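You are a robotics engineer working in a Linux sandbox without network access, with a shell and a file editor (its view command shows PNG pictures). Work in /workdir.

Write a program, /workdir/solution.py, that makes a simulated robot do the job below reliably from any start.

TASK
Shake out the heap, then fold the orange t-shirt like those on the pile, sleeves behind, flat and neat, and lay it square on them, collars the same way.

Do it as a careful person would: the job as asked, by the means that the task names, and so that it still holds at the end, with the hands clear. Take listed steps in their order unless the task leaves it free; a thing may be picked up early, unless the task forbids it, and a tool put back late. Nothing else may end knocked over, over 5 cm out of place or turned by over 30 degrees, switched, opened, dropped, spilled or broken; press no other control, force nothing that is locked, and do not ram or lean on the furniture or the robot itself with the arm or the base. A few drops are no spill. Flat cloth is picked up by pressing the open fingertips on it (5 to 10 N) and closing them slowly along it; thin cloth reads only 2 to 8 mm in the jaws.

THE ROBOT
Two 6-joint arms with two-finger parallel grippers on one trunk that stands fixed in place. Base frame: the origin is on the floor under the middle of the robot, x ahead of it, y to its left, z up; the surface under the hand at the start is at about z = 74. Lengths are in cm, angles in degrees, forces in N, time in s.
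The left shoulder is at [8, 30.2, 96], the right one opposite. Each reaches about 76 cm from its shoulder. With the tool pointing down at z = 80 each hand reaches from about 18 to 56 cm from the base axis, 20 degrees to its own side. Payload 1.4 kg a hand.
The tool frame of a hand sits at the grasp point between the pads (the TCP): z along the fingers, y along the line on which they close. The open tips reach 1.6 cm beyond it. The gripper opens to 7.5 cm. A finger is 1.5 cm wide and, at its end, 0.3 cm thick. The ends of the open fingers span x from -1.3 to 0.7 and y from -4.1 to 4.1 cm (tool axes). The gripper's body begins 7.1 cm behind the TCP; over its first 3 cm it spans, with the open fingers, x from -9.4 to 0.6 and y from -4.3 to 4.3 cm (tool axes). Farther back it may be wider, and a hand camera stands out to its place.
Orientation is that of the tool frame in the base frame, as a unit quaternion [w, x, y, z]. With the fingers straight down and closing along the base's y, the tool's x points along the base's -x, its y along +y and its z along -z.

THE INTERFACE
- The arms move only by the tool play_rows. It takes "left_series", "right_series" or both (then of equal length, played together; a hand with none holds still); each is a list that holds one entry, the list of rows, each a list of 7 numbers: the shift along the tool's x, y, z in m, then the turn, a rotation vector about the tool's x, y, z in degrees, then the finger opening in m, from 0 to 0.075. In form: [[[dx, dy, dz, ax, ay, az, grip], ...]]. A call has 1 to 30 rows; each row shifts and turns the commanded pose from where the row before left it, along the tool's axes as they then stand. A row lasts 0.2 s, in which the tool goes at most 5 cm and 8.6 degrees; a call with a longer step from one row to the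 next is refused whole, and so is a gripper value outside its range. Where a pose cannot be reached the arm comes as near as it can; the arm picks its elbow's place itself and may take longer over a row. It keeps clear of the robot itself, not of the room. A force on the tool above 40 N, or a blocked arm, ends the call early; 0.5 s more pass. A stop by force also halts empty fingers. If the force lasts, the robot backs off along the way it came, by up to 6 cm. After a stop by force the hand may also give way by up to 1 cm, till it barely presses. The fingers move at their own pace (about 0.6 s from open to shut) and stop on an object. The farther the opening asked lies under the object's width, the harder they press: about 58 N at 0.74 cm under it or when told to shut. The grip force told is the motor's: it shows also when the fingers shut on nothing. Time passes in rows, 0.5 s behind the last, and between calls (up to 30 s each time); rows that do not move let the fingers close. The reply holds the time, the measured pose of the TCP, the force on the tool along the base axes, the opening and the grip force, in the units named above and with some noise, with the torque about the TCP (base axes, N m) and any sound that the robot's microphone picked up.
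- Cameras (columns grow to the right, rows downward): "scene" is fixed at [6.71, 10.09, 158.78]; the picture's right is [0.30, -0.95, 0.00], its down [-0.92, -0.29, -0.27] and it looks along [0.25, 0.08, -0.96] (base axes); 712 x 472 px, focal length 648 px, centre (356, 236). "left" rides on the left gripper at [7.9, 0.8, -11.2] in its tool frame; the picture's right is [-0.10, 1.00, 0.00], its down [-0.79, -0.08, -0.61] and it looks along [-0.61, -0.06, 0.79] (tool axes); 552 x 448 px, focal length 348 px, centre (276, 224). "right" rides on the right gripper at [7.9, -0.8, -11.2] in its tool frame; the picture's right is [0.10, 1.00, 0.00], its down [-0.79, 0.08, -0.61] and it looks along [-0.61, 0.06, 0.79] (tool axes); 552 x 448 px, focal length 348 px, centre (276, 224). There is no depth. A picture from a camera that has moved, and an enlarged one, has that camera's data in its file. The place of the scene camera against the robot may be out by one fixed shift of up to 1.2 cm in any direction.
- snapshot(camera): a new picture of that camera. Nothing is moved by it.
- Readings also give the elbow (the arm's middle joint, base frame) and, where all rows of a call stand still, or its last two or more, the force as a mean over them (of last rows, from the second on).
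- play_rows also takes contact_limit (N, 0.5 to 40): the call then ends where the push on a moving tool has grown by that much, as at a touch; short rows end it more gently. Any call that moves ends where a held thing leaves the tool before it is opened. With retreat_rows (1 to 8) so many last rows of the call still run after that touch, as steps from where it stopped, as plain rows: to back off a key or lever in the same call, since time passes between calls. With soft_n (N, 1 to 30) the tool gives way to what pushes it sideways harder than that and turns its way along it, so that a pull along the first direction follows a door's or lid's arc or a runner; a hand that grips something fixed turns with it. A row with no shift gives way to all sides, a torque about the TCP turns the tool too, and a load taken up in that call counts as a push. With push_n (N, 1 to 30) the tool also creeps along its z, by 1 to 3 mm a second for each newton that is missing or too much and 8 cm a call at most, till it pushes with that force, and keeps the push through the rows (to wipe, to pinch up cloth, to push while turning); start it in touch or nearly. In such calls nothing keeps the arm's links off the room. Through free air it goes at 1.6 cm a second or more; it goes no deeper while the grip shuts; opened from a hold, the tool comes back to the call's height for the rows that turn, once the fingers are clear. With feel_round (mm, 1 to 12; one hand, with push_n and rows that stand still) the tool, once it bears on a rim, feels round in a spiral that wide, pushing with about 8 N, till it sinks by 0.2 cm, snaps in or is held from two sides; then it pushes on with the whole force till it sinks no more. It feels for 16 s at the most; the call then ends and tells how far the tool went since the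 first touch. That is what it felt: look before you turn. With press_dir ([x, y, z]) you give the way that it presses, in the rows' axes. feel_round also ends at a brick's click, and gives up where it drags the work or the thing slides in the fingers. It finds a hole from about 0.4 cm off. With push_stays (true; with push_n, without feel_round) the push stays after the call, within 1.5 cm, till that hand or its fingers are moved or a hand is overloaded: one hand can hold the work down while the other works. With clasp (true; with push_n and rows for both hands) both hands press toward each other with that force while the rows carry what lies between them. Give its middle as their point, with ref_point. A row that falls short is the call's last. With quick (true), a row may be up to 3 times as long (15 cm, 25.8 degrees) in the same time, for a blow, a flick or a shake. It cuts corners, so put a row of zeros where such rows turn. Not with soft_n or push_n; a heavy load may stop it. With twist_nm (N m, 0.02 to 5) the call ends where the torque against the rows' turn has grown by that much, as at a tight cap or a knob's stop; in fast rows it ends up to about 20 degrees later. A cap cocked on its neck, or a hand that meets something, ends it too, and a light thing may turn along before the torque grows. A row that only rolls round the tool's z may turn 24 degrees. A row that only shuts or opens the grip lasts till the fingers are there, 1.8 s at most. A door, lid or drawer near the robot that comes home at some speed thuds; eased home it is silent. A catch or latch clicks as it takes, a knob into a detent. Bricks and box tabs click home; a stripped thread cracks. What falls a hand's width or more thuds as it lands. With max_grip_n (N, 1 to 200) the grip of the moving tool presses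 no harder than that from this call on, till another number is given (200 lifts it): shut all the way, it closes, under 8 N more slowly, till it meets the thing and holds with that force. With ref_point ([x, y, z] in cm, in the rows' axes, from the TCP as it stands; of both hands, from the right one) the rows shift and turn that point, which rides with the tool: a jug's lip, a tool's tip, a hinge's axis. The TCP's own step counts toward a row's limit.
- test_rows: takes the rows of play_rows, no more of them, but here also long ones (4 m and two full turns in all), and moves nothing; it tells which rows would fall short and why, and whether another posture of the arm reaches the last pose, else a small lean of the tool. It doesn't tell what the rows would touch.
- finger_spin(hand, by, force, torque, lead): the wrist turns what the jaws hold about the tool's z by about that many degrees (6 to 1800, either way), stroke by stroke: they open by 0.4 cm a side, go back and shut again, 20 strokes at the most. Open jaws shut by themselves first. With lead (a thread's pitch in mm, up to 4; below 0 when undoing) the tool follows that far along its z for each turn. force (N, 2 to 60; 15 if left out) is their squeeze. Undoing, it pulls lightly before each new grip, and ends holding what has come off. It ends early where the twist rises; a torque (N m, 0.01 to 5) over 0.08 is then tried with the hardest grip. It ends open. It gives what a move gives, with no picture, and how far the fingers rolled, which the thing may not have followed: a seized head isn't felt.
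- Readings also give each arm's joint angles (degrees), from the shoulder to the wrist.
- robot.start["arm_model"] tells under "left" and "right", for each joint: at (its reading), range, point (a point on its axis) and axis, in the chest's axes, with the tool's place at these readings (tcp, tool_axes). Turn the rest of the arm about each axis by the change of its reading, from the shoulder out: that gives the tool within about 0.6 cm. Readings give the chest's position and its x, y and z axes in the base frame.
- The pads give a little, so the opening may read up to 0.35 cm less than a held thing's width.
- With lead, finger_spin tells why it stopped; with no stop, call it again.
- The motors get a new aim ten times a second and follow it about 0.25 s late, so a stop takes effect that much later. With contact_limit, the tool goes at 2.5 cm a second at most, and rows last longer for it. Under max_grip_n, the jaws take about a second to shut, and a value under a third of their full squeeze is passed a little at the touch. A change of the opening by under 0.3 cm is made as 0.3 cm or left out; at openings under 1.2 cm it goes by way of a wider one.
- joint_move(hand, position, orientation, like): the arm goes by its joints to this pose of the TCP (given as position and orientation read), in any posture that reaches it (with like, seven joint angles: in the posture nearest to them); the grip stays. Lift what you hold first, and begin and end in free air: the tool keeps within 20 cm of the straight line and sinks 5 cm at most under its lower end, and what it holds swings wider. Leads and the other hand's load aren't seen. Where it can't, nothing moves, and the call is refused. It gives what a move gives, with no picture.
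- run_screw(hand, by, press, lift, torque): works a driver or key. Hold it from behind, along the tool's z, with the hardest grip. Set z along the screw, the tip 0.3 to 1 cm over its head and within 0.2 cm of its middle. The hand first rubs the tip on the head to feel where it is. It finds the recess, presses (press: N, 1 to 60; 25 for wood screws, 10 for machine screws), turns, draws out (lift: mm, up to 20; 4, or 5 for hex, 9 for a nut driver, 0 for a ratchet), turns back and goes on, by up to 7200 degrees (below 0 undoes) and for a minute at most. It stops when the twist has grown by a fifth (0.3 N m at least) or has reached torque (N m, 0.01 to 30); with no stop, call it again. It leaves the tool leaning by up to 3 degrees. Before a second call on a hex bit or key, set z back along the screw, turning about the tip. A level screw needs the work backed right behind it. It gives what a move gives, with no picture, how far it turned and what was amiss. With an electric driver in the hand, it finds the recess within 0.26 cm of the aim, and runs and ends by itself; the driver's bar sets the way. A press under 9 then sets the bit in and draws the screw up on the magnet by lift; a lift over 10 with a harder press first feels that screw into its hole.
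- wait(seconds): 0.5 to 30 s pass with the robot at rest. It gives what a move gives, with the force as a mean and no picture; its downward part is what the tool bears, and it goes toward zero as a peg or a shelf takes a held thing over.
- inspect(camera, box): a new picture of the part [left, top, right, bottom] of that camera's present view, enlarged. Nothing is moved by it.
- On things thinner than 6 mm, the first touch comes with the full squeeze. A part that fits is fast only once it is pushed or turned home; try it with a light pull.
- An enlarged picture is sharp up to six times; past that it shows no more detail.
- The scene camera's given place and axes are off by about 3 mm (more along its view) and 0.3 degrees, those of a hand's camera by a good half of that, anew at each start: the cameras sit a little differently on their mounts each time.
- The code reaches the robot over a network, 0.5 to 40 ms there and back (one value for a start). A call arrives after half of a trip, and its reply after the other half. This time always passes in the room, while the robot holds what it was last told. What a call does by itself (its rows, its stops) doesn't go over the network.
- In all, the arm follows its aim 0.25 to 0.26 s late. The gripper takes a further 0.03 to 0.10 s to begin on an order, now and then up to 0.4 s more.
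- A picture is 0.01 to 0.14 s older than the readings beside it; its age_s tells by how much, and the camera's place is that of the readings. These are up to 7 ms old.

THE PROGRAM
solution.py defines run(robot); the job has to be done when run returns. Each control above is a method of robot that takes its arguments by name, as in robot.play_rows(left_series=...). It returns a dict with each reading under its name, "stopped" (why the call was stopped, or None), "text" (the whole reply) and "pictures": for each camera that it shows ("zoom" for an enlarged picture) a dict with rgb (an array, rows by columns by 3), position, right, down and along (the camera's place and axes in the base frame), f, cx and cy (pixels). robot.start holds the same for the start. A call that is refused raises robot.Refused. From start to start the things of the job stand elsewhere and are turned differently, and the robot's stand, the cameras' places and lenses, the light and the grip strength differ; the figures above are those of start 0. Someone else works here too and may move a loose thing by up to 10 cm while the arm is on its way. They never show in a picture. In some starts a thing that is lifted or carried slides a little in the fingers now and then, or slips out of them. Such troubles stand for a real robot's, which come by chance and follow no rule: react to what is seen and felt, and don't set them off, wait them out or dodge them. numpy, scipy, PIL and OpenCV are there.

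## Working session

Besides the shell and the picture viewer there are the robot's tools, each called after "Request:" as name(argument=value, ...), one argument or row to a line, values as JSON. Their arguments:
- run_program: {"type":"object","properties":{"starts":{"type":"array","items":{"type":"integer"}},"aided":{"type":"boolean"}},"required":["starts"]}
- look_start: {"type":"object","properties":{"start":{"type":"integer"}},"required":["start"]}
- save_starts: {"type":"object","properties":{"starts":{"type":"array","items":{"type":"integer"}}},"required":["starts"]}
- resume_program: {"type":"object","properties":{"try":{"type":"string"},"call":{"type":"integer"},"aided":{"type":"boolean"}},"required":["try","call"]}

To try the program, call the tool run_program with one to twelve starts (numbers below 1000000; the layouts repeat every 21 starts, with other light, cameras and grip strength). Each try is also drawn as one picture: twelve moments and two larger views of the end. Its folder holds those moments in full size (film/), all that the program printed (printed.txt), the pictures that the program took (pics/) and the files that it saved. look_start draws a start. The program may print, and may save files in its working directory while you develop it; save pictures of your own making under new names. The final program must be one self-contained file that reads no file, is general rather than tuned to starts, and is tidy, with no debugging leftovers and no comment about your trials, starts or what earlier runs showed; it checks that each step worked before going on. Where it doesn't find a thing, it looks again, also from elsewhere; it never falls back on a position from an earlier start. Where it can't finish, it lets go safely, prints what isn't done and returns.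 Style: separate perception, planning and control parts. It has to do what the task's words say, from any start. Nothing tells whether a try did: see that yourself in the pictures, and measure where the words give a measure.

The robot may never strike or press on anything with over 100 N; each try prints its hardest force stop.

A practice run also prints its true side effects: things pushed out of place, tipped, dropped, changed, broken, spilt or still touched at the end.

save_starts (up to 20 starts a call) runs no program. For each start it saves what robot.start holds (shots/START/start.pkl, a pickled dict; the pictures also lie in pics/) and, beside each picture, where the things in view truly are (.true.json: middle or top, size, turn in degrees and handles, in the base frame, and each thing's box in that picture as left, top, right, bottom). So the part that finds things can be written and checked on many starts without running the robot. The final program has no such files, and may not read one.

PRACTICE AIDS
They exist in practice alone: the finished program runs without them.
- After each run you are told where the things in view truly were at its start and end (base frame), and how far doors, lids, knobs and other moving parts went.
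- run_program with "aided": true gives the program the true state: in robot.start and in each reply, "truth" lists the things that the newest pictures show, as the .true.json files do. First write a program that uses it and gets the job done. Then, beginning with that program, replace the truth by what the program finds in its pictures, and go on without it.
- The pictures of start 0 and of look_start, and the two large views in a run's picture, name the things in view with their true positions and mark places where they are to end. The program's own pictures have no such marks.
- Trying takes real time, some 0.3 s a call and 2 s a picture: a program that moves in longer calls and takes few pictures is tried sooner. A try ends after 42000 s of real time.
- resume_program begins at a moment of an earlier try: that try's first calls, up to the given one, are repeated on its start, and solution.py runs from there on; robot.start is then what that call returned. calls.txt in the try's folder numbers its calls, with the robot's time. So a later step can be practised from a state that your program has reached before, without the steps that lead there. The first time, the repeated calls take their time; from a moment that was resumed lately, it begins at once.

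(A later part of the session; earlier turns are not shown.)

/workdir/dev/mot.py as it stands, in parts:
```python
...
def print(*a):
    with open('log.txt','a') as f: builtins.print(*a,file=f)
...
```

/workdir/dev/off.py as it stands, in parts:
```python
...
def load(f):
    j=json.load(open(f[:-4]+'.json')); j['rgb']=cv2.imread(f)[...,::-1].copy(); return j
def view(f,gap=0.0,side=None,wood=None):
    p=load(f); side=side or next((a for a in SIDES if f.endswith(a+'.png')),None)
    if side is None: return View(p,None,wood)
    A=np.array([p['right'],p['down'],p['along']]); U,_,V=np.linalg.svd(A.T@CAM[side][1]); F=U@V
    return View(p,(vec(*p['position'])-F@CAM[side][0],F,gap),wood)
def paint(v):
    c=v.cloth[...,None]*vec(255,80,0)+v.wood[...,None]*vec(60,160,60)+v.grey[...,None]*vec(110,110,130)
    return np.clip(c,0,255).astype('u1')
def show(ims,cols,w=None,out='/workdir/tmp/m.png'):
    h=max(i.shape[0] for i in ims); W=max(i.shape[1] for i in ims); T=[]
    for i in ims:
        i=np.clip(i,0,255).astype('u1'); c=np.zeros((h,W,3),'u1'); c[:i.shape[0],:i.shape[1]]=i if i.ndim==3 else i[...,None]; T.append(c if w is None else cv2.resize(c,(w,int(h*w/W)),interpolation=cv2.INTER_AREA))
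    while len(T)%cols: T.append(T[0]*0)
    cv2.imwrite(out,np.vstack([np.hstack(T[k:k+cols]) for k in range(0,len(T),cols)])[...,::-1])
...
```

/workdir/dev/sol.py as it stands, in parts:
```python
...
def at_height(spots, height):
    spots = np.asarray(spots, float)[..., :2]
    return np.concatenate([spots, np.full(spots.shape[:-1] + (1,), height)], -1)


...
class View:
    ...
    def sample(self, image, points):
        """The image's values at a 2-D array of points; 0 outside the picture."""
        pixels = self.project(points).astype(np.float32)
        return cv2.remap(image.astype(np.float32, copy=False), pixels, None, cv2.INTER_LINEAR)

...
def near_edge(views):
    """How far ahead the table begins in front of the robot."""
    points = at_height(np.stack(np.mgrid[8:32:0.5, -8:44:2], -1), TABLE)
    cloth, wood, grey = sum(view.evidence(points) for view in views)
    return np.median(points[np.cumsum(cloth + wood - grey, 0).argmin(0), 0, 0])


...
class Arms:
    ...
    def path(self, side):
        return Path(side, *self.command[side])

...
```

```bash
cd /workdir; cat src/c_shirt.py
```

```text
HALO = 0.3  # how far an outline lies outside the cloth's true edge
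# The flat shirt's corners, as (distance from the hem, distance to the left of its middle).
HALF_SHIRT = np.array([(0, 0), (0, 23.2), (40, 23.2), (40.5, 26), (54, 33.5), (61.5, 22), (67, 8), (65.5, 0)], float)
SHIRT = np.vstack([HALF_SHIRT, HALF_SHIRT[-2::-1] * (1, -1)])
HEM_ENDS, SLEEVE_TIPS = ({side: HALF_SHIRT[corner] * (1, SIGN[side]) for side in SIDES} for corner in (1, 4))
LIKELY_HOLDS = np.array([*HEM_ENDS.values(), *SLEEVE_TIPS.values(), *SHIRT[6:9]])


def near_edge(views):
    """How far ahead the table begins in front of the robot."""
    points = at_height(np.stack(np.mgrid[8:32:0.5, -8:44:2], -1), TABLE)
    cloth, wood, grey = sum(view.evidence(points) for view in views)
    return np.median(points[np.cumsum(cloth + wood - grey, 0).argmin(0), 0, 0])


def find_dot(views, near, height):
    """The middle of the pale disc that is printed on the shirt's chest, from the first view that shows it near this spot."""
    offsets = np.stack(np.mgrid[-32:33, -32:33], -1) * 0.5
    points, radius = at_height(near + offsets, height), norm(offsets[22:-22, 22:-22])
    core, whole, ring = (np.float32(part / part.sum()) for part in (radius < 2.4, radius < 3, (radius > 3.5) & (radius < 4.8)))
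    for view in views:
        blue, cloth, free = (view.sample(image, points) for image in (np.log(view.rgb[..., 2] + 14), view.cloth, view.free))
        inside, round_it = (cv2.filter2D(blue * free, -1, part) / (cv2.filter2D(free, -1, part) + 1e-3) for part in (core, ring))
        score = ((inside - round_it) * (cv2.filter2D(cloth, -1, ring) > 0.4) * (cv2.filter2D(free, -1, core) > 0.6)
                 * (view.steepness(points) > 0.45) * (norm(offsets) < 11))
        note("dot", score.max(), points.reshape(-1, 3)[score.argmax()])
        if score.max() > 0.55 and cv2.filter2D(free, -1, whole).flat[score.argmax()] > 0.88:
            return points[score > 0.85 * score.max()].mean(0)[:2]
    return None


def read_print(views, near):
    """The disc on the pile's top shirt, heading roughly from the dark lettering to the collar; None unless a view shows both."""
    headings, best, most = np.arange(-180, 180, 5), None, 0.06
    for view in views:
        dot = find_dot([view], near, PILE_TOP)
        if dot is None:
            continue
        points = at_height([Place(dot, heading).moved(-6.8).grid((1.6, 11), 9) for heading in headings], PILE_TOP)
        seen, colours = view.sample(view.free, points) > 0.99, view.sample(np.log(view.rgb + 14), points)
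        red, green, _ = np.moveaxis(np.median(colours[seen], 0) - colours, -1, 0)
        ink = (seen * np.clip(np.minimum(2 * (red - green) + 0.1, red), 0, 0.2)).mean(1)
        note("ink", dot, headings[ink.argmax()], 100 * ink.max())
        if ink.max() > most:
            best, most = Place(dot, headings[ink.argmax()]), ink.max()
    return best


def knit_heading(view, near, height):
    """The way in which the knit's ribs, and so the shirt's length, run round a place; None if they don't show."""
    offsets = np.stack(np.mgrid[-60:61, -60:61], -1) * 0.2
    points = at_height(near.origin + offsets, height)
    weight = (cv2.erode(view.sample(view.cloth, points), np.ones((5, 5))) > 0.6) * ramp(norm(offsets), 12, 6)
    shade = view.sample(view.shade, points)
    spectrum = np.abs(np.fft.fft2(np.clip(shade - blur(shade, 4), -0.04, 0.04) * weight, (1024, 1024)))
    headings = near.heading + np.arange(-25, 25.1, 0.5)
    waves = towards(headings + 90)[..., None] / np.arange(1.1, 1.45, 0.02) * 0.2 * 1024
    strength = spectrum[tuple(waves.round().astype(int))].max(1)
    note("knit", headings[strength.argmax()], strength.max() / (np.median(strength) + 1e-9))
    return headings[strength.argmax()] if strength.max() > 4 * np.median(strength) else None


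def straight_line(along, across):
    """Offset and slant of the line that most of these points follow, and how far they stray from it."""
    fit = least_squares(lambda p: across - p[0] - p[1] * along, (np.median(across), 0.0), loss="cauchy", f_scale=0.5)
    return fit.x[0], np.degrees(np.arctan(fit.x[1])), np.percentile(np.abs(fit.fun), 85)


class Outline:
    """The patch that the loose shirt covers, seen from above at some height."""

    def __init__(self, views, pile, height=TABLE + 0.6):
        points, self.views = at_height(GRID, height), views
        cloth, wood, grey = sum(view.evidence(points) * (view.off_pile(points, pile, FOLDED_SIZE + 2.5, BOARD_TOP, PILE_TOP) > 0)
                                for view in views)
        mask = np.uint8((cloth + wood > 0.15) & (blur(cloth - wood - 0.3 * grey, 0.3 / CELL) > 0))
        mask = cv2.morphologyEx(cv2.morphologyEx(mask, cv2.MORPH_OPEN, disc(0.75)), cv2.MORPH_CLOSE, disc(0.75))
        labels, count = ndimage.label(mask)
        sizes = np.bincount(labels[(GRID[..., 0] > 16) & (GRID[..., 0] < 75)], minlength=count + 1)[1:]
        if not count or sizes.max() * CELL ** 2 < 40:
            raise Trouble("the shirt is not in sight")
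        mask = ndimage.binary_fill_holes(labels == sizes.argmax() + 1)
        rim = tuple(max(cv2.findContours(np.uint8(mask), cv2.RETR_EXTERNAL, cv2.CHAIN_APPROX_NONE)[0], key=len)[:, 0].T[::-1])
        self.spots, self.rim, self.votes = GRID[mask], GRID[rim], (cloth - wood) / (cloth + wood + 0.1)
        self.by_table = cv2.dilate(np.uint8((wood > 0.15) & ~mask), disc(1.5))[rim] > 0

    def inward(self, spot, radius=6.0):
        """The direction in which the cloth lies from a spot on its rim."""
        return unit(self.spots[norm(self.spots - spot) < radius].mean(0) - spot)

    def tip(self, direction, near=None):
        """The point of the cloth that juts out farthest in a direction; with near, within a hand's breadth of that."""
        rim = self.rim if near is None else self.rim[norm(self.rim - near) < 9]
        if not len(rim):
            raise Trouble("a corner of the shirt is not where it was put")
        reach = rim @ direction
        front = rim[reach > reach.max() - 0.4]
        return front[norm(front - np.median(front, 0)).argmin()]

    def hem(self):
        """The two ends, left one first, of a straight edge of the hem's length that faces the robot, or None."""
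        front = self.rim[self.rim[:, 0] < self.rim[:, 0].min() + 24]
        best, least = None, 1.0
        for slant in range(-30, 31, 5):
            place = Place(vec(0, 0), slant)
            u, v = place.local(front).T
            near = u < u.min() + 9
            left, right = (front[near][(SIGN[side] * 0.8 * v - u)[near].argmax()] for side in SIDES)
            place, width = Place((left + right) / 2, bearing(left - right) - 90), norm(left - right)
            u, v = place.local(self.spots).T
            edge = np.array([u[np.abs(v - part * width) < 1].min(initial=9) for part in np.linspace(-0.45, 0.45, 15)])
            body = np.mean([np.ptp(v[np.abs(u - depth) < 0.5]) if (np.abs(u - depth) < 0.5).any() else 0 for depth in (5, 10)])
            misfit = max(abs(width - 44) / 7, np.abs(edge).max() / 4.5, abs(body - width) / 8, abs(place.heading) / 25)
            if misfit < least:
                best, least = (left, right), misfit
        note("hem", best, least)
        return best

    def ends(self, place, lines):
        """Where the cloth begins and ends along a place's axis, on lines at these distances to its left."""
        u, v = place.local(self.spots).T
        strips = [u[np.abs(v - line) < 0.5] for line in lines]
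        if not all(len(strip) for strip in strips):
            raise Trouble("the shirt does not lie where it was put")
        return np.array([(strip.min() + HALO, strip.max() - HALO) for strip in strips]).T

    def sides(self, place, lines):
        """The cloth's right and left edges on lines across a place's axis."""
        return self.ends(place.moved(angle=90), -np.asarray(lines))

    def body(self, place):
        """For a shirt spread out from this place: its frame at the middle of the hem, and its width if it lies flat."""
        lines = np.arange(5.0, 33)
        for _ in range(2):
            right, left = self.sides(place, lines)
            offset, slant, _ = straight_line(lines, (left + right) / 2)
            place = place.moved(0, offset, slant)
        hem = self.ends(place, np.linspace(-18, 18, 13))[0]
        right, left = self.sides(place, lines)
        width = np.median((left - right)[-9:])
        note("body", place, width, np.percentile(left - right, 15), np.round(hem, 1), np.round(right[::3], 1), np.round(left[::3], 1))
        flat = -2.6 < width - HEM_WIDTH < 6 and np.percentile(left - right, 15) > HEM_WIDTH - 5 and np.ptp(np.sort(hem)[2:-2]) < 4.5
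        return place.moved(np.median(hem), np.median((left + right)[-9:]) / 2), width if flat else None

    def top_half(self, place):
        """For a shirt folded across: its frame, from the fold toward the collar, its length, and its right and left edges."""
        lines = np.linspace(-18, 18, 19)
        offset, slant, stray = straight_line(lines, self.ends(place, lines)[0])
        place = place.moved(offset, 0, -slant)
        right, left = np.median(self.sides(place, np.arange(2.0, 6)), 1)
        far = self.ends(place, lines)[1]
        note("top", place, stray, right, left, np.round(far, 1))
        return place, far[3:-3].max(), right, left


def shirt_rim(step):
    """Points all round the flat shirt, about this far apart."""
    return np.vstack([np.linspace(a, b, max(1, round(norm(b - a) / step)), endpoint=False) for a, b in zip(SHIRT, SHIRT[1:])])


def draped(points, left, right):
    """Where points of the shirt hang (up, left) from the middle between two that are held, and in which of the two layers."""
    along, offsets = unit(left - right), points - (left + right) / 2
    across, depth = (offsets * along).sum(-1), offsets[..., 1] * along[..., 0] - offsets[..., 0] * along[..., 1]
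    beyond = np.maximum(np.abs(across) - norm(left - right) / 2, 0)
    return np.stack([-np.hypot(depth, 0.8 * beyond), across - 0.6 * np.sign(across) * beyond], -1), depth > 0


class Drape:
    """Which two points of its rim the shirt hung from, doubled, before it was laid down with its ridge heading for top.

    The shirt's left is taken to be the side that the left hand holds.
    """

    def __init__(self, outline, top, span):
        cells = GRID[::4, ::4]
        votes = outline.votes[::4, ::4] * (np.abs(cells[..., 0] - 38.5) < 21)
        behind, holds = np.cumsum(votes[::-1], 0)[::-1], shirt_rim(4)
        left, right = holds[np.array(np.nonzero((holds[:, 1:] >= 0) & (np.abs(norm(holds[:, None] - holds) - span - 5) < 9)))]
        rims = np.round(draped(shirt_rim(0.7), left[:, None], right[:, None])[0]).astype(int)
        fronts = np.zeros((len(left), 101), int)
        np.minimum.at(fronts, (np.arange(len(left))[:, None], rims[..., 1] + 50), rims[..., 0])
        shifts = np.stack(np.mgrid[-14:13, -6:7:2], -1).reshape(-1, 2)
        x, y = np.round(top - cells[0, 0] + shifts).astype(int).T[..., None]
        covered = behind[np.clip(x + fronts[:, None], 0, len(behind) - 1), np.clip(y + np.arange(-50, 51), 0, behind.shape[1] - 1)]
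        odd = 0.5 * (norm(left - right) - span - 3) ** 2 + 3 * sum(norm(hold[:, None] - LIKELY_HOLDS).min(1) for hold in (left, right))
        score = covered.sum(-1) - odd[:, None] - shifts ** 2 @ (0.6, 1.0)
        best, shift = np.unravel_index(score.argmax(), score.shape)
        self.held, self.top = {LEFT: left[best], RIGHT: right[best]}, top + shifts[shift]
        self.by_shoulders = min(left[best, 0], right[best, 0]) > 36 and right[best, 1] < 0 < left[best, 1]
        note("drape", left[best], right[best], shifts[shift], self.by_shoulders)

    def spot(self, points):
        """Where these points of the shirt lie on the table."""
        return self.top + draped(points, *self.held.values())[0]

    def lies_free(self, point):
        """Whether a point of the shirt lies well clear of the other layer."""
        rim = shirt_rim(1)
        other = self.spot(rim[draped(rim, *self.held.values())[1] != draped(point, *self.held.values())[1]])
        return len(other) < 3 or cv2.pointPolygonTest(cv2.convexHull(np.float32(other)), self.spot(point).tolist(), True) < -3
```

View /workdir/tmp/m.png

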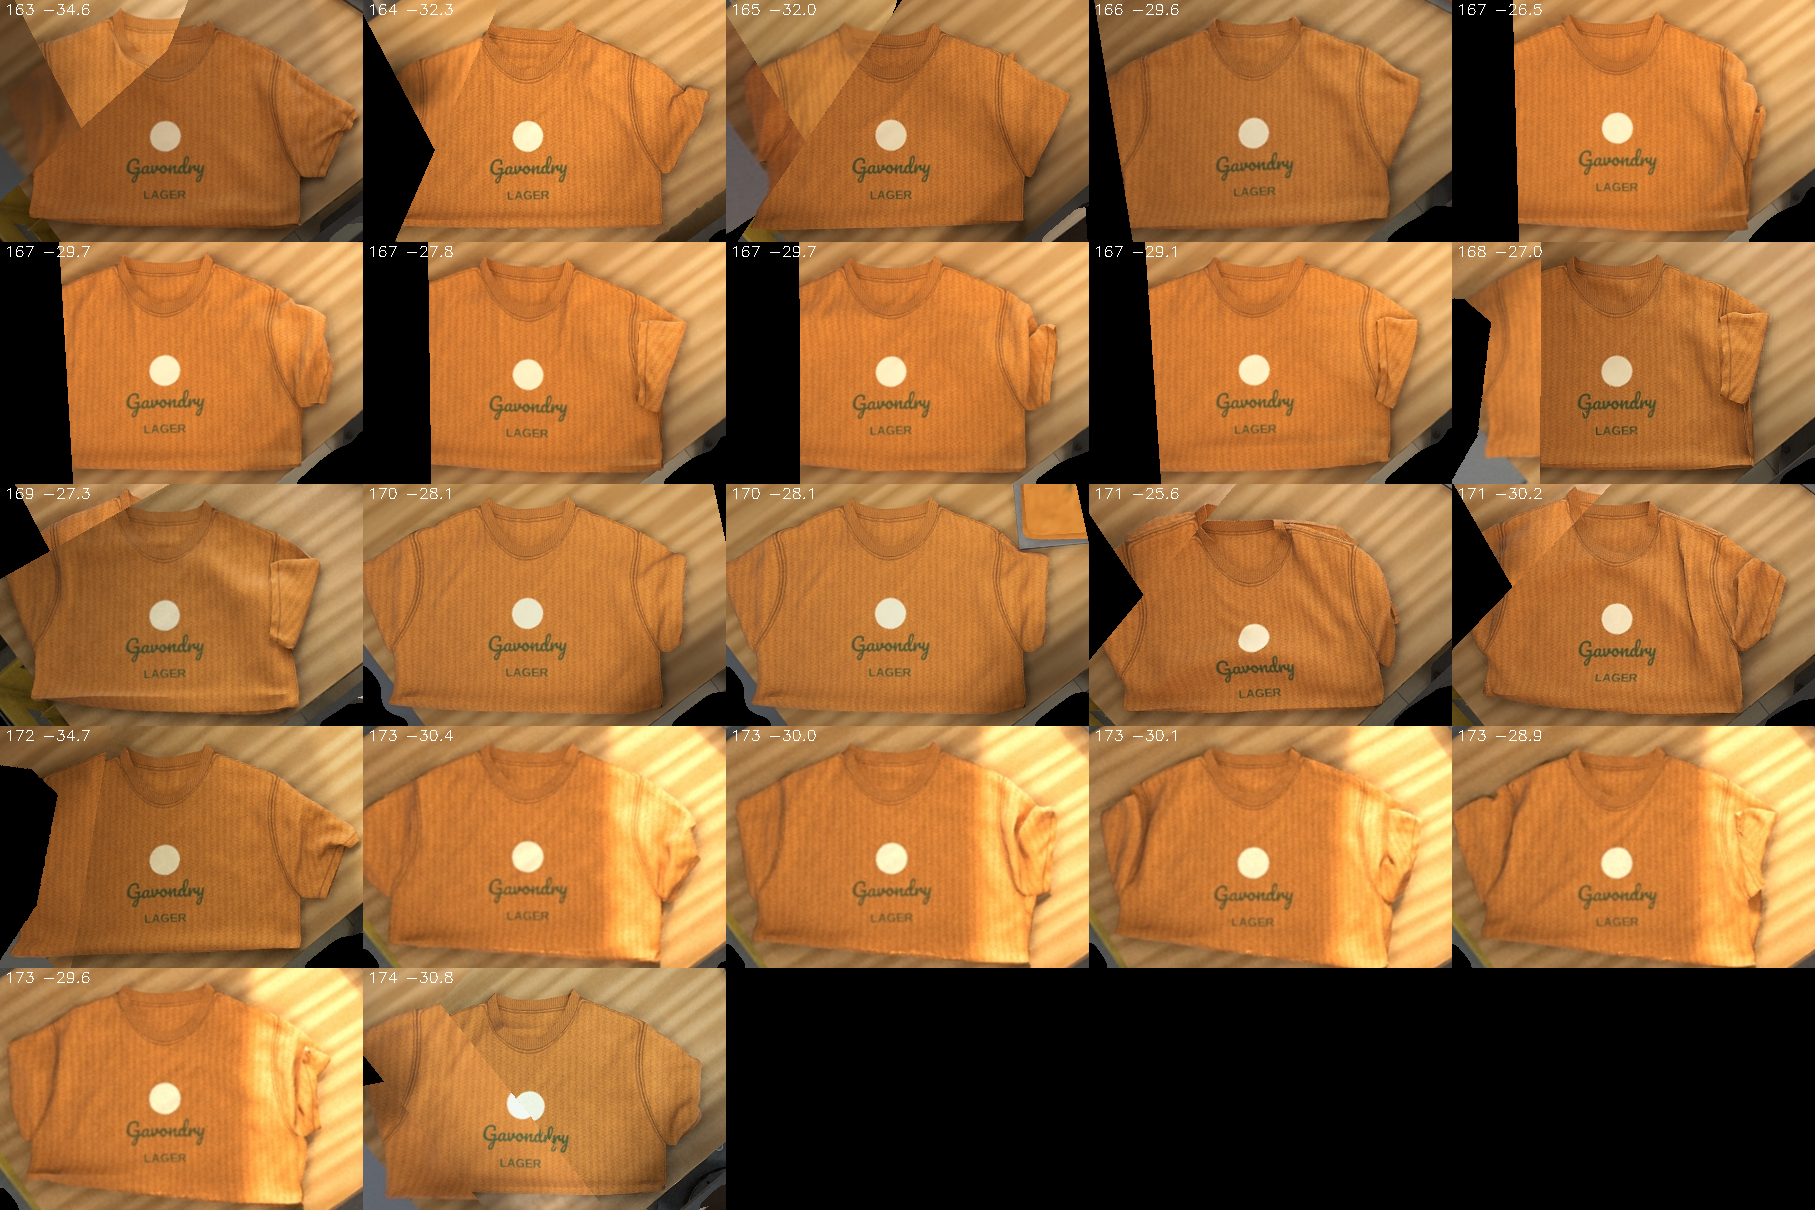

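```bash
cd /workdir; cat src/c_perception.py; cat tmp/fb.py; cat dev/off.py
```

```text
# ------------------------------------------------------------------ perception

CELL = 0.25
GRID = np.stack(np.meshgrid(np.arange(0, 105, CELL), np.arange(-100, 70, CELL), indexing="ij"), -1)
WORK_AREA = np.stack(np.mgrid[27:80, -55:48], -1).astype(float)
USUAL_WOOD = vec(0.26, 0.42)
ORANGE_WEIGHTS = [(30.0, 58.5, -3.0), (-15.0, 24.0, 39.5), (-0.7, -9.1, 0.6)]  # at dark, middling and bright green values
FINGER_OUTLINE = np.array([[0.9, -0.2, 2.1], [0.9, 0.7, 2.1], [-1.4, -0.2, 2.1], [-1.4, 0.7, 2.1],
                           [0.9, -0.2, -7.5], [0.9, 3.0, -7.5], [0.9, 2.9, -4.0], [-3.0, 2.9, -4.0]])
PALM_OUTLINE = np.array([[x, y, z] for x in (-6.0, 1.2) for y in (-5.3, 5.3) for z in (-6.9, -10.0)])


def blur(image, sigma):
    return cv2.GaussianBlur(image.astype(np.float32), (0, 0), sigma)


def ramp(value, low, high):
    return np.clip((value - low) / (high - low), 0, 1)


def disc(radius):
    size = 2 * int(round(radius / CELL)) + 1
    return cv2.getStructuringElement(cv2.MORPH_ELLIPSE, (size, size))


def glare(rays):
    """How much a ray's slant toward the light behind the table may wash colours out (0 to 1)."""
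    return ramp(rays[..., 0] / np.maximum(-rays[..., 2], 1e-6), 0.3, 0.75)


class View:
    """One picture with its camera, and for each pixel how much it looks like cloth, wood or neither."""

    def __init__(self, picture, hand=None, wood_colour=None):
        self.origin = vec(*picture["position"])
        self.axes = np.array([picture["right"], picture["down"], picture["along"]], float)
        self.focal, self.centre = picture["f"], vec(picture["cx"], picture["cy"]) - 0.5
        self.hand = hand
        self.rgb = blur(np.asarray(picture["rgb"]), 0.9)
        self.free = np.ones(self.rgb.shape[:2], np.float32)
        if hand is not None:
            self._hide_gripper(*hand)
        red, green, blue = np.moveaxis(np.log(self.rgb + 14), -1, 0)
        self.shade, self.tint = green, np.stack([red - green, green - blue], -1)
        self.wood_colour = self._find_wood_colour() if wood_colour is None else wood_colour
        self._classify(USUAL_WOOD if self.wood_colour is None else self.wood_colour)

    def _hide_gripper(self, point, frame, gap):
        fingers = [(FINGER_OUTLINE + vec(0, gap / 2, 0)) * vec(1, sign, 1) for sign in (1, -1)]
        for outline in fingers + [PALM_OUTLINE]:
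            pixels = np.clip(self.project(in_tool(point, frame, outline)), -2e4, 2e4)
            cv2.fillConvexPoly(self.free, cv2.convexHull(pixels.astype(np.int32)), 0)

    def _find_wood_colour(self):
        """The table's tint under this camera's cast: the least red of the warm colours in the work area."""
        points = at_height(WORK_AREA, TABLE)
        rgb, tint = self.sample(self.rgb, points), self.sample(self.tint, points)
        tint = tint[(self.sample(self.free, points) > 0.9) & (self.steepness(points) > 0.6) & (rgb[..., 0] < 235)
                    & (rgb[..., 1] > 50) & (tint[..., 0] > 0.11) & (tint[..., 1] > 0.22)]
        if len(tint) < 200:
            return None
        return np.median(tint[tint[:, 0] < np.percentile(tint[:, 0], 20) + 0.1], 0)

    def _classify(self, wood_colour):
        """In the shade cloth is redder than wood; in bright light, where the red burns out, it is the yellower of the two."""
        red, green = self.rgb[..., 0], self.rgb[..., 1]
        reddish, yellowish = np.moveaxis(self.tint - wood_colour.astype(np.float32), -1, 0)
        self.burnt = ramp(red, 225, 248)
        warm = ramp(np.minimum(reddish + 0.3 * self.burnt + 0.14, yellowish + 0.24), -0.03, 0.03)
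        legible = self.free * ramp(red, 25, 45) * ramp(green, 240, 195)
        by_red, by_yellow, bias = (np.float32(np.interp(green, (40, 140, 200), weights)) for weights in ORANGE_WEIGHTS)
        orange = by_red * reddish + by_yellow * yellowish + bias + 8 * float((wood_colour - USUAL_WOOD).sum())
        bright, grain = ramp(green, 135, 175), self._grain(legible * warm)

        def usual(chosen, prior, count):
            return np.median(np.append(orange[chosen & (legible * warm > 0.5)], np.full(count, prior)))

        levels = [np.clip(usual((orange > 2) & (bright < 0.5), 5, 2000) / 2 - 3, -0.6, 2)]
        for band in (np.abs(green - middle) < 15 for middle in (170, 200)):
            smooth, striped = band & (grain < -0.25) & (orange > 1), band & (grain > 0.1) & (orange < 4)
            levels.append(np.clip((usual(smooth, 4, 300) + usual(striped, -4, 300)) / 2, 0, 5))
        orange = ramp(orange - np.float32(np.interp(green, (135, 170, 195), levels)) - (1 + 6 * bright) * grain, -1.5, 1.5)
        self.cloth, self.wood, self.grey = legible * warm * orange, legible * warm * (1 - orange), legible * (1 - warm)

    def _grain(self, warm):
        """For each pixel whether stripes run along the table's length round it: above 0 on wood, below 0 on smooth cloth."""
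        points, cell = at_height(GRID[::2, ::2], TABLE), 2 * CELL
        weight = (self.sample(warm, points) > 0.3) * (self.steepness(points) > 0.45)
        blue = self.sample(np.log(blur(self.rgb[..., 2], 1.0) + 14), points)

        def mean(values, radius):
            return blur(values * weight, radius / cell) / (blur(weight, radius / cell) + 1e-4)

        across, along = np.square(np.gradient(mean(blue, 0.5) - mean(blue, 1.3)))
        grain = np.maximum(mean((across - along) / np.maximum(across + along, 0.012 ** 2) - 0.35, 2.5), -0.35)
        corners = np.float32([[0, 0], [1, 0], [1, 1], [0, 1]]) * 40 + (160, 120)
        local = (points[corners[:, 1].astype(int), corners[:, 0].astype(int)] - self.origin) @ self.axes.T
        mapping = cv2.getPerspectiveTransform(np.float32(corners), np.float32(self.centre + self.focal * local[:, :2] / local[:, 2:]))
        return cv2.warpPerspective(np.float32(grain), mapping, self.free.shape[::-1])

    def burnt_box(self):
        """The part of the picture in which the work area is overexposed, if there is much of it."""
        points = at_height(WORK_AREA, TABLE)
        burnt = (self.sample(self.free * (self.rgb[..., 1] > 190) * self.burnt, points) > 0.5) & (self.steepness(points) > 0.65)
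        if burnt.sum() < 250:
            return None
        low, high = np.percentile(self.project(points[burnt]), [1, 99], axis=0)
        size = vec(*self.free.shape[::-1])
        half = np.maximum((high - low) / 2 + 10, size / 6)
        return [int(edge) for edge in np.clip([(low + high) / 2 - half, (low + high) / 2 + half], 0, size).ravel()]

    def moved(self, spin, shift):
        """This hand's view, had the hand been turned about its TCP and shifted that much."""
        view, spin = copy(self), Rotation.from_rotvec(spin, degrees=True).as_matrix()
        view.axes, view.origin = self.axes @ spin.T, self.hand[0] + at_height(shift, 0) + spin @ (self.origin - self.hand[0])
        return view

    def project(self, points):
        local = (points - self.origin) @ self.axes.T
        return self.centre + self.focal * local[..., :2] / np.maximum(local[..., 2:], 0.1)

    def sample(self, image, points):
        """The image's values at a 2-D array of points; 0 outside the picture."""
        pixels = self.project(points).astype(np.float32)
        return cv2.remap(image.astype(np.float32, copy=False), pixels, None, cv2.INTER_LINEAR)

    def through(self, points, height):
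        """Where the rays to these points cross another height."""
        rays = points - self.origin
        return self.origin + rays * ((height - self.origin[2]) / rays[..., 2:])

    def steepness(self, points):
        return -unit(points - self.origin)[..., 2]

    def evidence(self, points):
        """Cloth, wood and grey at a 2-D array of points, each weighted by how far this view can be trusted there."""
        trust = ramp(self.steepness(points), 0.5, 0.75) * (1.0 if self.hand is None else 0.4)
        pale = trust * (1 - 0.8 * glare(points - self.origin))
        return np.array([trust * self.sample(self.cloth, points), pale * self.sample(self.wood, points),
                         pale * self.sample(self.grey, points)])

    def off_pile(self, points, pile, size, low, high):
        """How far the rays to these points pass by a block on the pile's place."""
        return np.min([pile.outside(self.through(points, height), size) for height in np.linspace(low, high, 3)], 0)


def hand_error(view, references, centre, reach):
    """The turn and the shift of a hand that make its view of the cloth's edges round a spot agree with other views."""
    cell = 0.3 + reach / 100
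    steps = np.arange(-reach, reach, cell)
    points = at_height(centre + np.stack(np.meshgrid(steps, steps, indexing="ij"), -1), TABLE + 0.4)
    cloth, wood, _ = sum(reference.evidence(points) for reference in references)
    target, known = (cloth - wood) / (cloth + wood + 0.01), ramp(cloth + wood, 0.1, 0.3) * ramp(view.steepness(points), 0.4, 0.55)
    colours = np.dstack([view.cloth, view.wood])

    def misfit(p, softness):
        cloth, wood = np.moveaxis(view.moved(p[:3], p[3:]).sample(colours, points), -1, 0)
        return np.append(blur(known * (cloth - wood - target * (cloth + wood)), softness / cell)[::2, ::2], p * (0.5, 0.5, 0.5, 1.1, 1.1))

    def slopes(p, softness):
        return np.stack([misfit(p + step, softness) - misfit(p - step, softness) for step in 0.15 * np.eye(5)], 1) / 0.3

    p = np.zeros(5)
    for softness in (1.8, 0.7):
        for _ in range(4):
            errors, slope = misfit(p, softness), slopes(p, softness)
            weights = np.append(1 / np.hypot(1, errors[:-5] / 0.4), np.ones(5))
            p = p - np.linalg.solve(slope.T * weights @ slope, slope.T * weights @ errors)
    return p[:3], p[3:]


def pile_misfit(samples, pile, softness):
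    """How badly a pile at this place explains the sampled colours."""
    total = 0.0
    for view, points, cloth, wood, grey in samples:
        shirts = ramp(view.off_pile(points, pile, FOLDED_SIZE + 0.2, BOARD_TOP + 0.7, PILE_TOP - 0.6), softness, -softness)
        rim = ramp(view.off_pile(points, pile, BOARD_SIZE, TABLE, BOARD_TOP), softness, -softness) * (1 - shirts)
        total += shirts @ (wood - cloth) + rim @ (wood - 0.5 * grey)
    return total


def cloth_vote(views, points):
    """From 1 where the views agree on cloth to -1 where they agree on wood; 0 where neither is seen."""
    cloth, wood, _ = sum(view.evidence(points) for view in views)
    return (cloth - wood) / (cloth + wood + 0.05)


def unseen(views, spots):
    """Which of these spots on the table show neither cloth nor wood."""
    return sum(view.evidence(at_height(spots, TABLE + 1)[None])[:2, 0].sum(0) for view in views) < 0.15


def pile_candidates(views, guess):
    """The best rough place for a rectangle of the pile's size: near the guess, or else anywhere, with the best one across it."""
    points = at_height(GRID[::4, ::4], PILE_TOP - 1)
    score = cloth_vote(views, points).astype(np.float32)
    near = norm(points[..., :2] - guess.origin) < 16 if guess else True
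    offsets = np.stack(np.mgrid[-30:31, -30:31], -1)
    found = []
    for heading in guess.heading + np.arange(-36, 37, 6) if guess else range(-90, 90, 6):
        gap = Place(vec(0, 0), heading).outside(offsets, FOLDED_SIZE)
        match = near * cv2.filter2D(score, -1, (gap < -0.5) - 0.4 * ((gap > 1) & (gap < 5)), borderType=cv2.BORDER_CONSTANT)
        found.append((match.max(), Place(points.reshape(-1, 3)[match.argmax(), :2], heading)))
    best = max(found, key=lambda item: item[0])[1]
    across = [item for item in found if abs(wrap(2 * (item[1].heading - best.heading))) > 130]
    return [best, guess or max(across, key=lambda item: item[0])[1]]


def fit_pile(views, pile):
    """Refine the pile's place."""
    for reach, softness, stride in ((8, 2.0, 4), (4.5, 0.5, 2)):
        points = at_height(GRID[::stride, ::stride], PILE_TOP - 2)
        points = points[np.abs(pile.outside(points, FOLDED_SIZE + 2)) < reach][None]
        samples = []
        for view in views:
            colours = view.evidence(points)[:, 0]
            seen = colours.sum(0) > 0.02
            samples.append((view, points[0, seen], *colours[:, seen]))
        simplex = softness * np.vstack([np.zeros(3), np.diag([1.0, 1.0, 3.0])])
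        fit = minimize(lambda p: pile_misfit(samples, pile.moved(*p), softness) + 0.02 * p @ p, np.zeros(3),
                       method="Nelder-Mead", options={"initial_simplex": simplex, "xatol": 0.05, "fatol": 0.5})
        pile = pile.moved(*fit.x)
    return pile


def overhang(views, pile):
    """How far cloth sticks out beside the pile, in views that are taken from one place."""
    points = at_height(pile.origin + np.stack(np.mgrid[-28:28:0.5, -24:24:0.5], -1) @ pile.axes, PILE_TOP + 1)
    cloth, wood, grey = sum(view.evidence(points) for view in views)
    labels, _ = ndimage.label(ndimage.binary_opening((cloth > wood + grey) & (cloth > 0.1), np.ones((3, 3))))
    attached = (labels > 0) & np.isin(labels, labels[pile.outside(points, FOLDED_SIZE) < -3])
    return views[0].off_pile(points, pile, FOLDED_SIZE, PILE_TOP - 2, PILE_TOP + 4)[attached].max(initial=0)


def find_pile(views, guess, search):
    """The pile's place, and how much of its rim was seen to fit (0 to 1)."""
    points = GRID[::2, ::2]
    fits = []
    for start in pile_candidates(views, guess) if search else [guess]:
        pile = fit_pile(views, start)
        rim = at_height(points[np.abs(pile.outside(points, FOLDED_SIZE) + 2.5) < 1], PILE_TOP)
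        round_it = at_height(points[np.abs(pile.outside(points, BOARD_SIZE) - 3) < 1], TABLE)
        fits.append((pile, (cloth_vote(views, rim[None]) > 0).mean() * (cloth_vote(views, round_it[None]) < -0.2).mean() ** 0.5))
    return max(fits, key=lambda fit: fit[1])
import sys,re; sys.path.insert(0,'/workdir/dev')
from sheet import *
def mosaic(rs,P,u,w,s,z=74.6):
    G=at_height(P.origin+np.stack(np.meshgrid(np.arange(u[1],u[0],-1/s),np.arange(w[1],w[0],-1/s),indexing='ij'),-1)@P.axes,z)
    out=np.zeros(G.shape[:2]+(3,),'u1'); got=np.zeros(G.shape[:2],bool)
    for r in rs:
        if r['zoom']: continue
        v=r['load'](); m=(v.sample(v.free,G)>.9)&~got
        if r['camera']=='scene': m&=blur(v.sample(v.grey,G),8)<.9
        out[m]=v.sample(np.float32(load(r['file'])['rgb']),G).clip(0,255).astype('u1')[m]; got|=m
    return out
if __name__=='__main__':
  ims=[]
  for d in sorted(sum((glob.glob(f'/workdir/runs/{p}') for p in sys.argv[1:]),[])):
    run=d.split('/')[-1]; R=run_views(run)
    ks=[k for k,r in enumerate(R) if 'locate_top' in r['who']]
    if not ks: continue
    k=ks[0]; b=[]
    while k<len(R) and 'locate_top' in R[k]['who']: b.append(R[k]); k+=1
    k=max(k for k,r in enumerate(R[:ks[0]]) if r['camera']=='scene' and not r['zoom']); a=[]
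    while 'spread' in R[k]['who']: a.append(R[k]); k+=1
    for rs,P,u in ((a,Place(vec(24,16),0.),(26,76)),(b,BENCH,(-6,44))):
        im=mosaic(rs,P,u,(-37,37),6.5); cv2.putText(im,run.split('start')[1]+' '+' '.join(r['camera'][0] for r in rs if not r['zoom']),(4,14),0,.5,(255,255,255),1); ims.append(im)
  show(ims,4)
import sys,json,glob,pickle,os,time; sys.path.insert(0,'/workdir/dev')
from sol import *
np.set_printoptions(suppress=True,precision=1,linewidth=200)
CAM={LEFT:(vec(7.9,.8,-11.2),np.array([[-.1,.995,0],[-.79,-.08,-.61],[-.61,-.06,.79]])),RIGHT:(vec(7.9,-.8,-11.2),np.array([[.1,.995,0],[-.79,.08,-.61],[-.61,.06,.79]]))}
def load(f):
    j=json.load(open(f[:-4]+'.json')); j['rgb']=cv2.imread(f)[...,::-1].copy(); return j
def view(f,gap=0.0,side=None,wood=None):
    p=load(f); side=side or next((a for a in SIDES if f.endswith(a+'.png')),None)
    if side is None: return View(p,None,wood)
    A=np.array([p['right'],p['down'],p['along']]); U,_,V=np.linalg.svd(A.T@CAM[side][1]); F=U@V
    return View(p,(vec(*p['position'])-F@CAM[side][0],F,gap),wood)
def paint(v):
    c=v.cloth[...,None]*vec(255,80,0)+v.wood[...,None]*vec(60,160,60)+v.grey[...,None]*vec(110,110,130)
    return np.clip(c,0,255).astype('u1')
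def show(ims,cols,w=None,out='/workdir/tmp/m.png'):
    h=max(i.shape[0] for i in ims); W=max(i.shape[1] for i in ims); T=[]
    for i in ims:
        i=np.clip(i,0,255).astype('u1'); c=np.zeros((h,W,3),'u1'); c[:i.shape[0],:i.shape[1]]=i if i.ndim==3 else i[...,None]; T.append(c if w is None else cv2.resize(c,(w,int(h*w/W)),interpolation=cv2.INTER_AREA))
    while len(T)%cols: T.append(T[0]*0)
    cv2.imwrite(out,np.vstack([np.hstack(T[k:k+cols]) for k in range(0,len(T),cols)])[...,::-1])
def truth(s):
    "things by name for a layout"
    out={}
    for k in (s,s%21,s%21+21):
        for f in sorted(glob.glob(f'/workdir/shots/{k}/pics/*.true.json')):
            for t in json.load(open(f))['things']:
                n=t['name']+(' low' if t['name'].startswith('folded') and t['centre'][2]<77 else ''); out.setdefault(n,t)
    return out
def true_pile(s):
    T=truth(s); t=T.get('folded orange t-shirt') or T.get('shirt board')
    return None if t is None else Place(vec(*t['centre'][:2]),t['yaw']+90)
def true_pile(s):
    T=truth(s); t=T.get('folded orange t-shirt') or T.get('shirt board')
    for f in [] if t else glob.glob('/workdir/runs/030_start*/data.pkl'):
        if int(f.split('start')[1].split('/')[0])%21==s%21:
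            for e in pickle.load(open(f,'rb')):
                if e[0]=='truth':
                    for x in e[2] or []:
                        if x['name'].startswith('folded') and x['centre'][2]>77: t=t or x
    return None if t is None else Place(vec(*t['centre'][:2]),t['yaw']+90)
def run_views(run):
    "the Views of a dev run, with their records"
    out=[]
    R=pickle.load(open(f'/workdir/runs/{run}/views.pkl','rb')); F=sorted(glob.glob(f'/workdir/runs/{run}/pics/*.png'))
    for r,f in zip(R,F[len(F)-len(R):]):
        assert f.endswith(('zoom' if r['zoom'] else r['camera'])+'.png'),f
        r['load']=(lambda f=f,r=r,wood='run': View(load(f),r['hand'],r['wood'] if isinstance(wood,str) else wood)); r['file']=f; out.append(r)
    return out
```

```bash
cd /workdir; cat build.py; python3 build.py final; wc solution.py; grep -n "note(\|DEV\|open(" solution.py | head; python3 -c "import solution"
```

```text
"""python3 build.py [dev TAIL | final] -> solution.py ; always writes dev/sol.py (with dev notes) for offline use"""
import glob,sys,re
src='\n\n'.join(open(f).read() for f in sorted(glob.glob('/workdir/src/*.py')))
open('/workdir/dev/sol.py','w').write(src+'\n\ndef note(*a): pass\n')
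if sys.argv[1:2]==['final']:
    out='\n'.join(l for l in src.split('\n') if not l.strip().startswith('note('))
    assert 'note(' not in out; compile(out,'s','exec'); open('/workdir/solution.py','w').write(out)
elif sys.argv[1:2]==['dev']:
    open('/workdir/solution.py','w').write(src+'\n\n'+open('/workdir/dev/hooks.py').read()+''.join('\n\n'+open(f).read() for f in sys.argv[2:]))
 1759 11619 93698 solution.py
```

Request:
run_program(
  starts=[180],
)

```text
start 180: the program ran to its end; ended at 1370 s after 769 calls; force stops 0; side effects: promo tee on the floor; picture: runs/063_start180/film.png
truly, at the start (base frame, cm): orange t-shirt middle [41.1, -19.1, 78.1], its own corners (two of the hem, then the upper outer ends) [[48.7, -25.0, 74.9], [38.9, -20.1, 74.1], [54.8, -17.7, 74.8], [41.9, -29.1, 74.1]], the middle of its top edge [36.0, -9.2, 74.4], 12% lying open; folded orange t-shirt middle [20.4, -62.9, 77.9], turned -152.0 degrees; folded orange t-shirt middle [20.6, -62.1, 76.0], turned -154.0 degrees; shirt board middle [20.5, -62.7, 74.5], turned -153.0 degrees
truly, at the end (base frame, cm): orange t-shirt middle [39.0, 38.5, 4.0], its own corners (two of the hem, then the upper outer ends) [[39.8, 34.7, 0.1], [39.2, 30.6, 0.1], [28.8, 30.8, 1.5], [36.0, 35.9, 0.2]], the middle of its top edge [33.1, 43.5, 1.8], 13% lying open; folded orange t-shirt middle [20.4, -62.9, 77.9], turned -152.0 degrees; folded orange t-shirt middle [20.6, -62.1, 76.0], turned -154.0 degrees; shirt board middle [20.5, -62.7, 74.5], turned -153.0 degrees
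truly, parts that move: brown carton left bottom flap turns from 90 (shut) to 0 (open) degrees: 0 at the start, 0 to 0 on the way, 0 at the end
This go failed: the hem was not found
This go failed: the hem was not found
This go failed: the hem was not found
Not done: the shirt does not lie neatly folded on the pile
```

```bash
cd /workdir; ls runs/063_start180/pics | head -20; head -30 runs/063_start180/calls.txt | cut -c1-150
```

```text
000_left.json
000_left.png
000_right.json
000_right.png
000_scene.json
000_scene.png
002_scene.json
002_scene.png
003_scene.json
003_scene.png
005_right.json
005_right.png
008_right.json
008_right.png
010_right.json
010_right.png
014_scene.json
014_scene.png
016_right.json
016_right.png
1 2.2 s play_rows
2 2.2 s snapshot
3 2.3 s snapshot
4 4.7 s play_rows
5 4.8 s snapshot
6 8.7 s play_rows
7 8.8 s snapshot
8 11.2 s play_rows
9 11.3 s snapshot
10 12.8 s play_rows
11 14.0 s play_rows
12 14.1 s snapshot
13 16.9 s play_rows
14 16.9 s snapshot
15 20.7 s play_rows
16 23.4 s play_rows
17 25.0 s play_rows
18 28.4 s play_rows
19 28.4 s snapshot
20 30.9 s play_rows
21 30.9 s snapshot
22 33.8 s play_rows
23 33.8 s snapshot
24 37.6 s play_rows
25 39.7 s play_rows
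26 41.1 s play_rows
27 43.0 s play_rows
28 44.8 s play_rows
29 46.3 s play_rows
30 49.5 s play_rows
```

View /workdir/runs/063_start180/film.png

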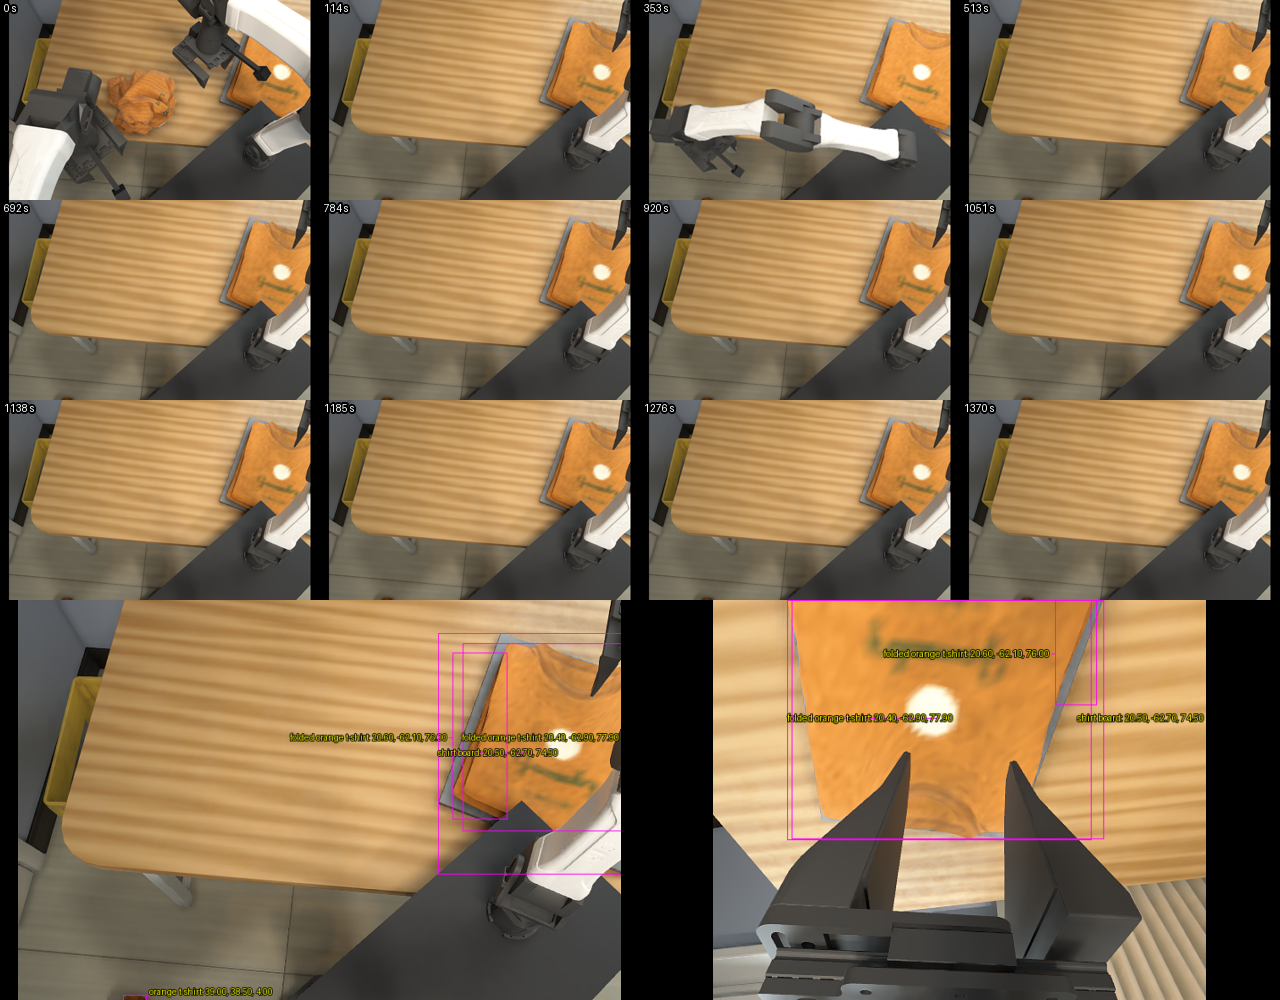

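```bash
cd /workdir; cat > tmp/e180.py <<'E'
import sys; sys.path.insert(0,'/workdir/dev')
from off import *
ims=[]
for f in ['/workdir/runs/063_start180/pics/002_scene.png']+sorted(glob.glob('/workdir/runs/061_start159/pics/*scene.png'))[1:2]:
    v=view(f); print(f,near_edge([v]),v.wood_colour,v.origin,v.axes)
    G=at_height(np.stack(np.meshgrid(np.arange(90,-10,-.25),np.arange(60,-80,-.25),indexing='ij'),-1),74)
    ims+= [v.sample(np.float32(load(f)['rgb']),G), v.sample(np.float32(paint(v)),G)]
show(ims,2)
E
python3 tmp/e180.py; cat runs/063_start180/printed.txt
```

```text
/workdir/runs/063_start180/pics/002_scene.png 8.0 [0.2 0.4] [ 12.2  -1.5 158.8] [[-0.6 -0.8  0. ]
 [-0.7  0.6 -0.4]
 [ 0.3 -0.2 -0.9]]
/workdir/runs/061_start159/pics/002_scene.png 31.5 [0.3 0.4] [ 12.5  -4.  158.8] [[-0.5 -0.9  0. ]
 [-0.8  0.5 -0.4]
 [ 0.3 -0.2 -0.9]]
This go failed: the hem was not found
This go failed: the hem was not found
This go failed: the hem was not found
Not done: the shirt does not lie neatly folded on the pile
```

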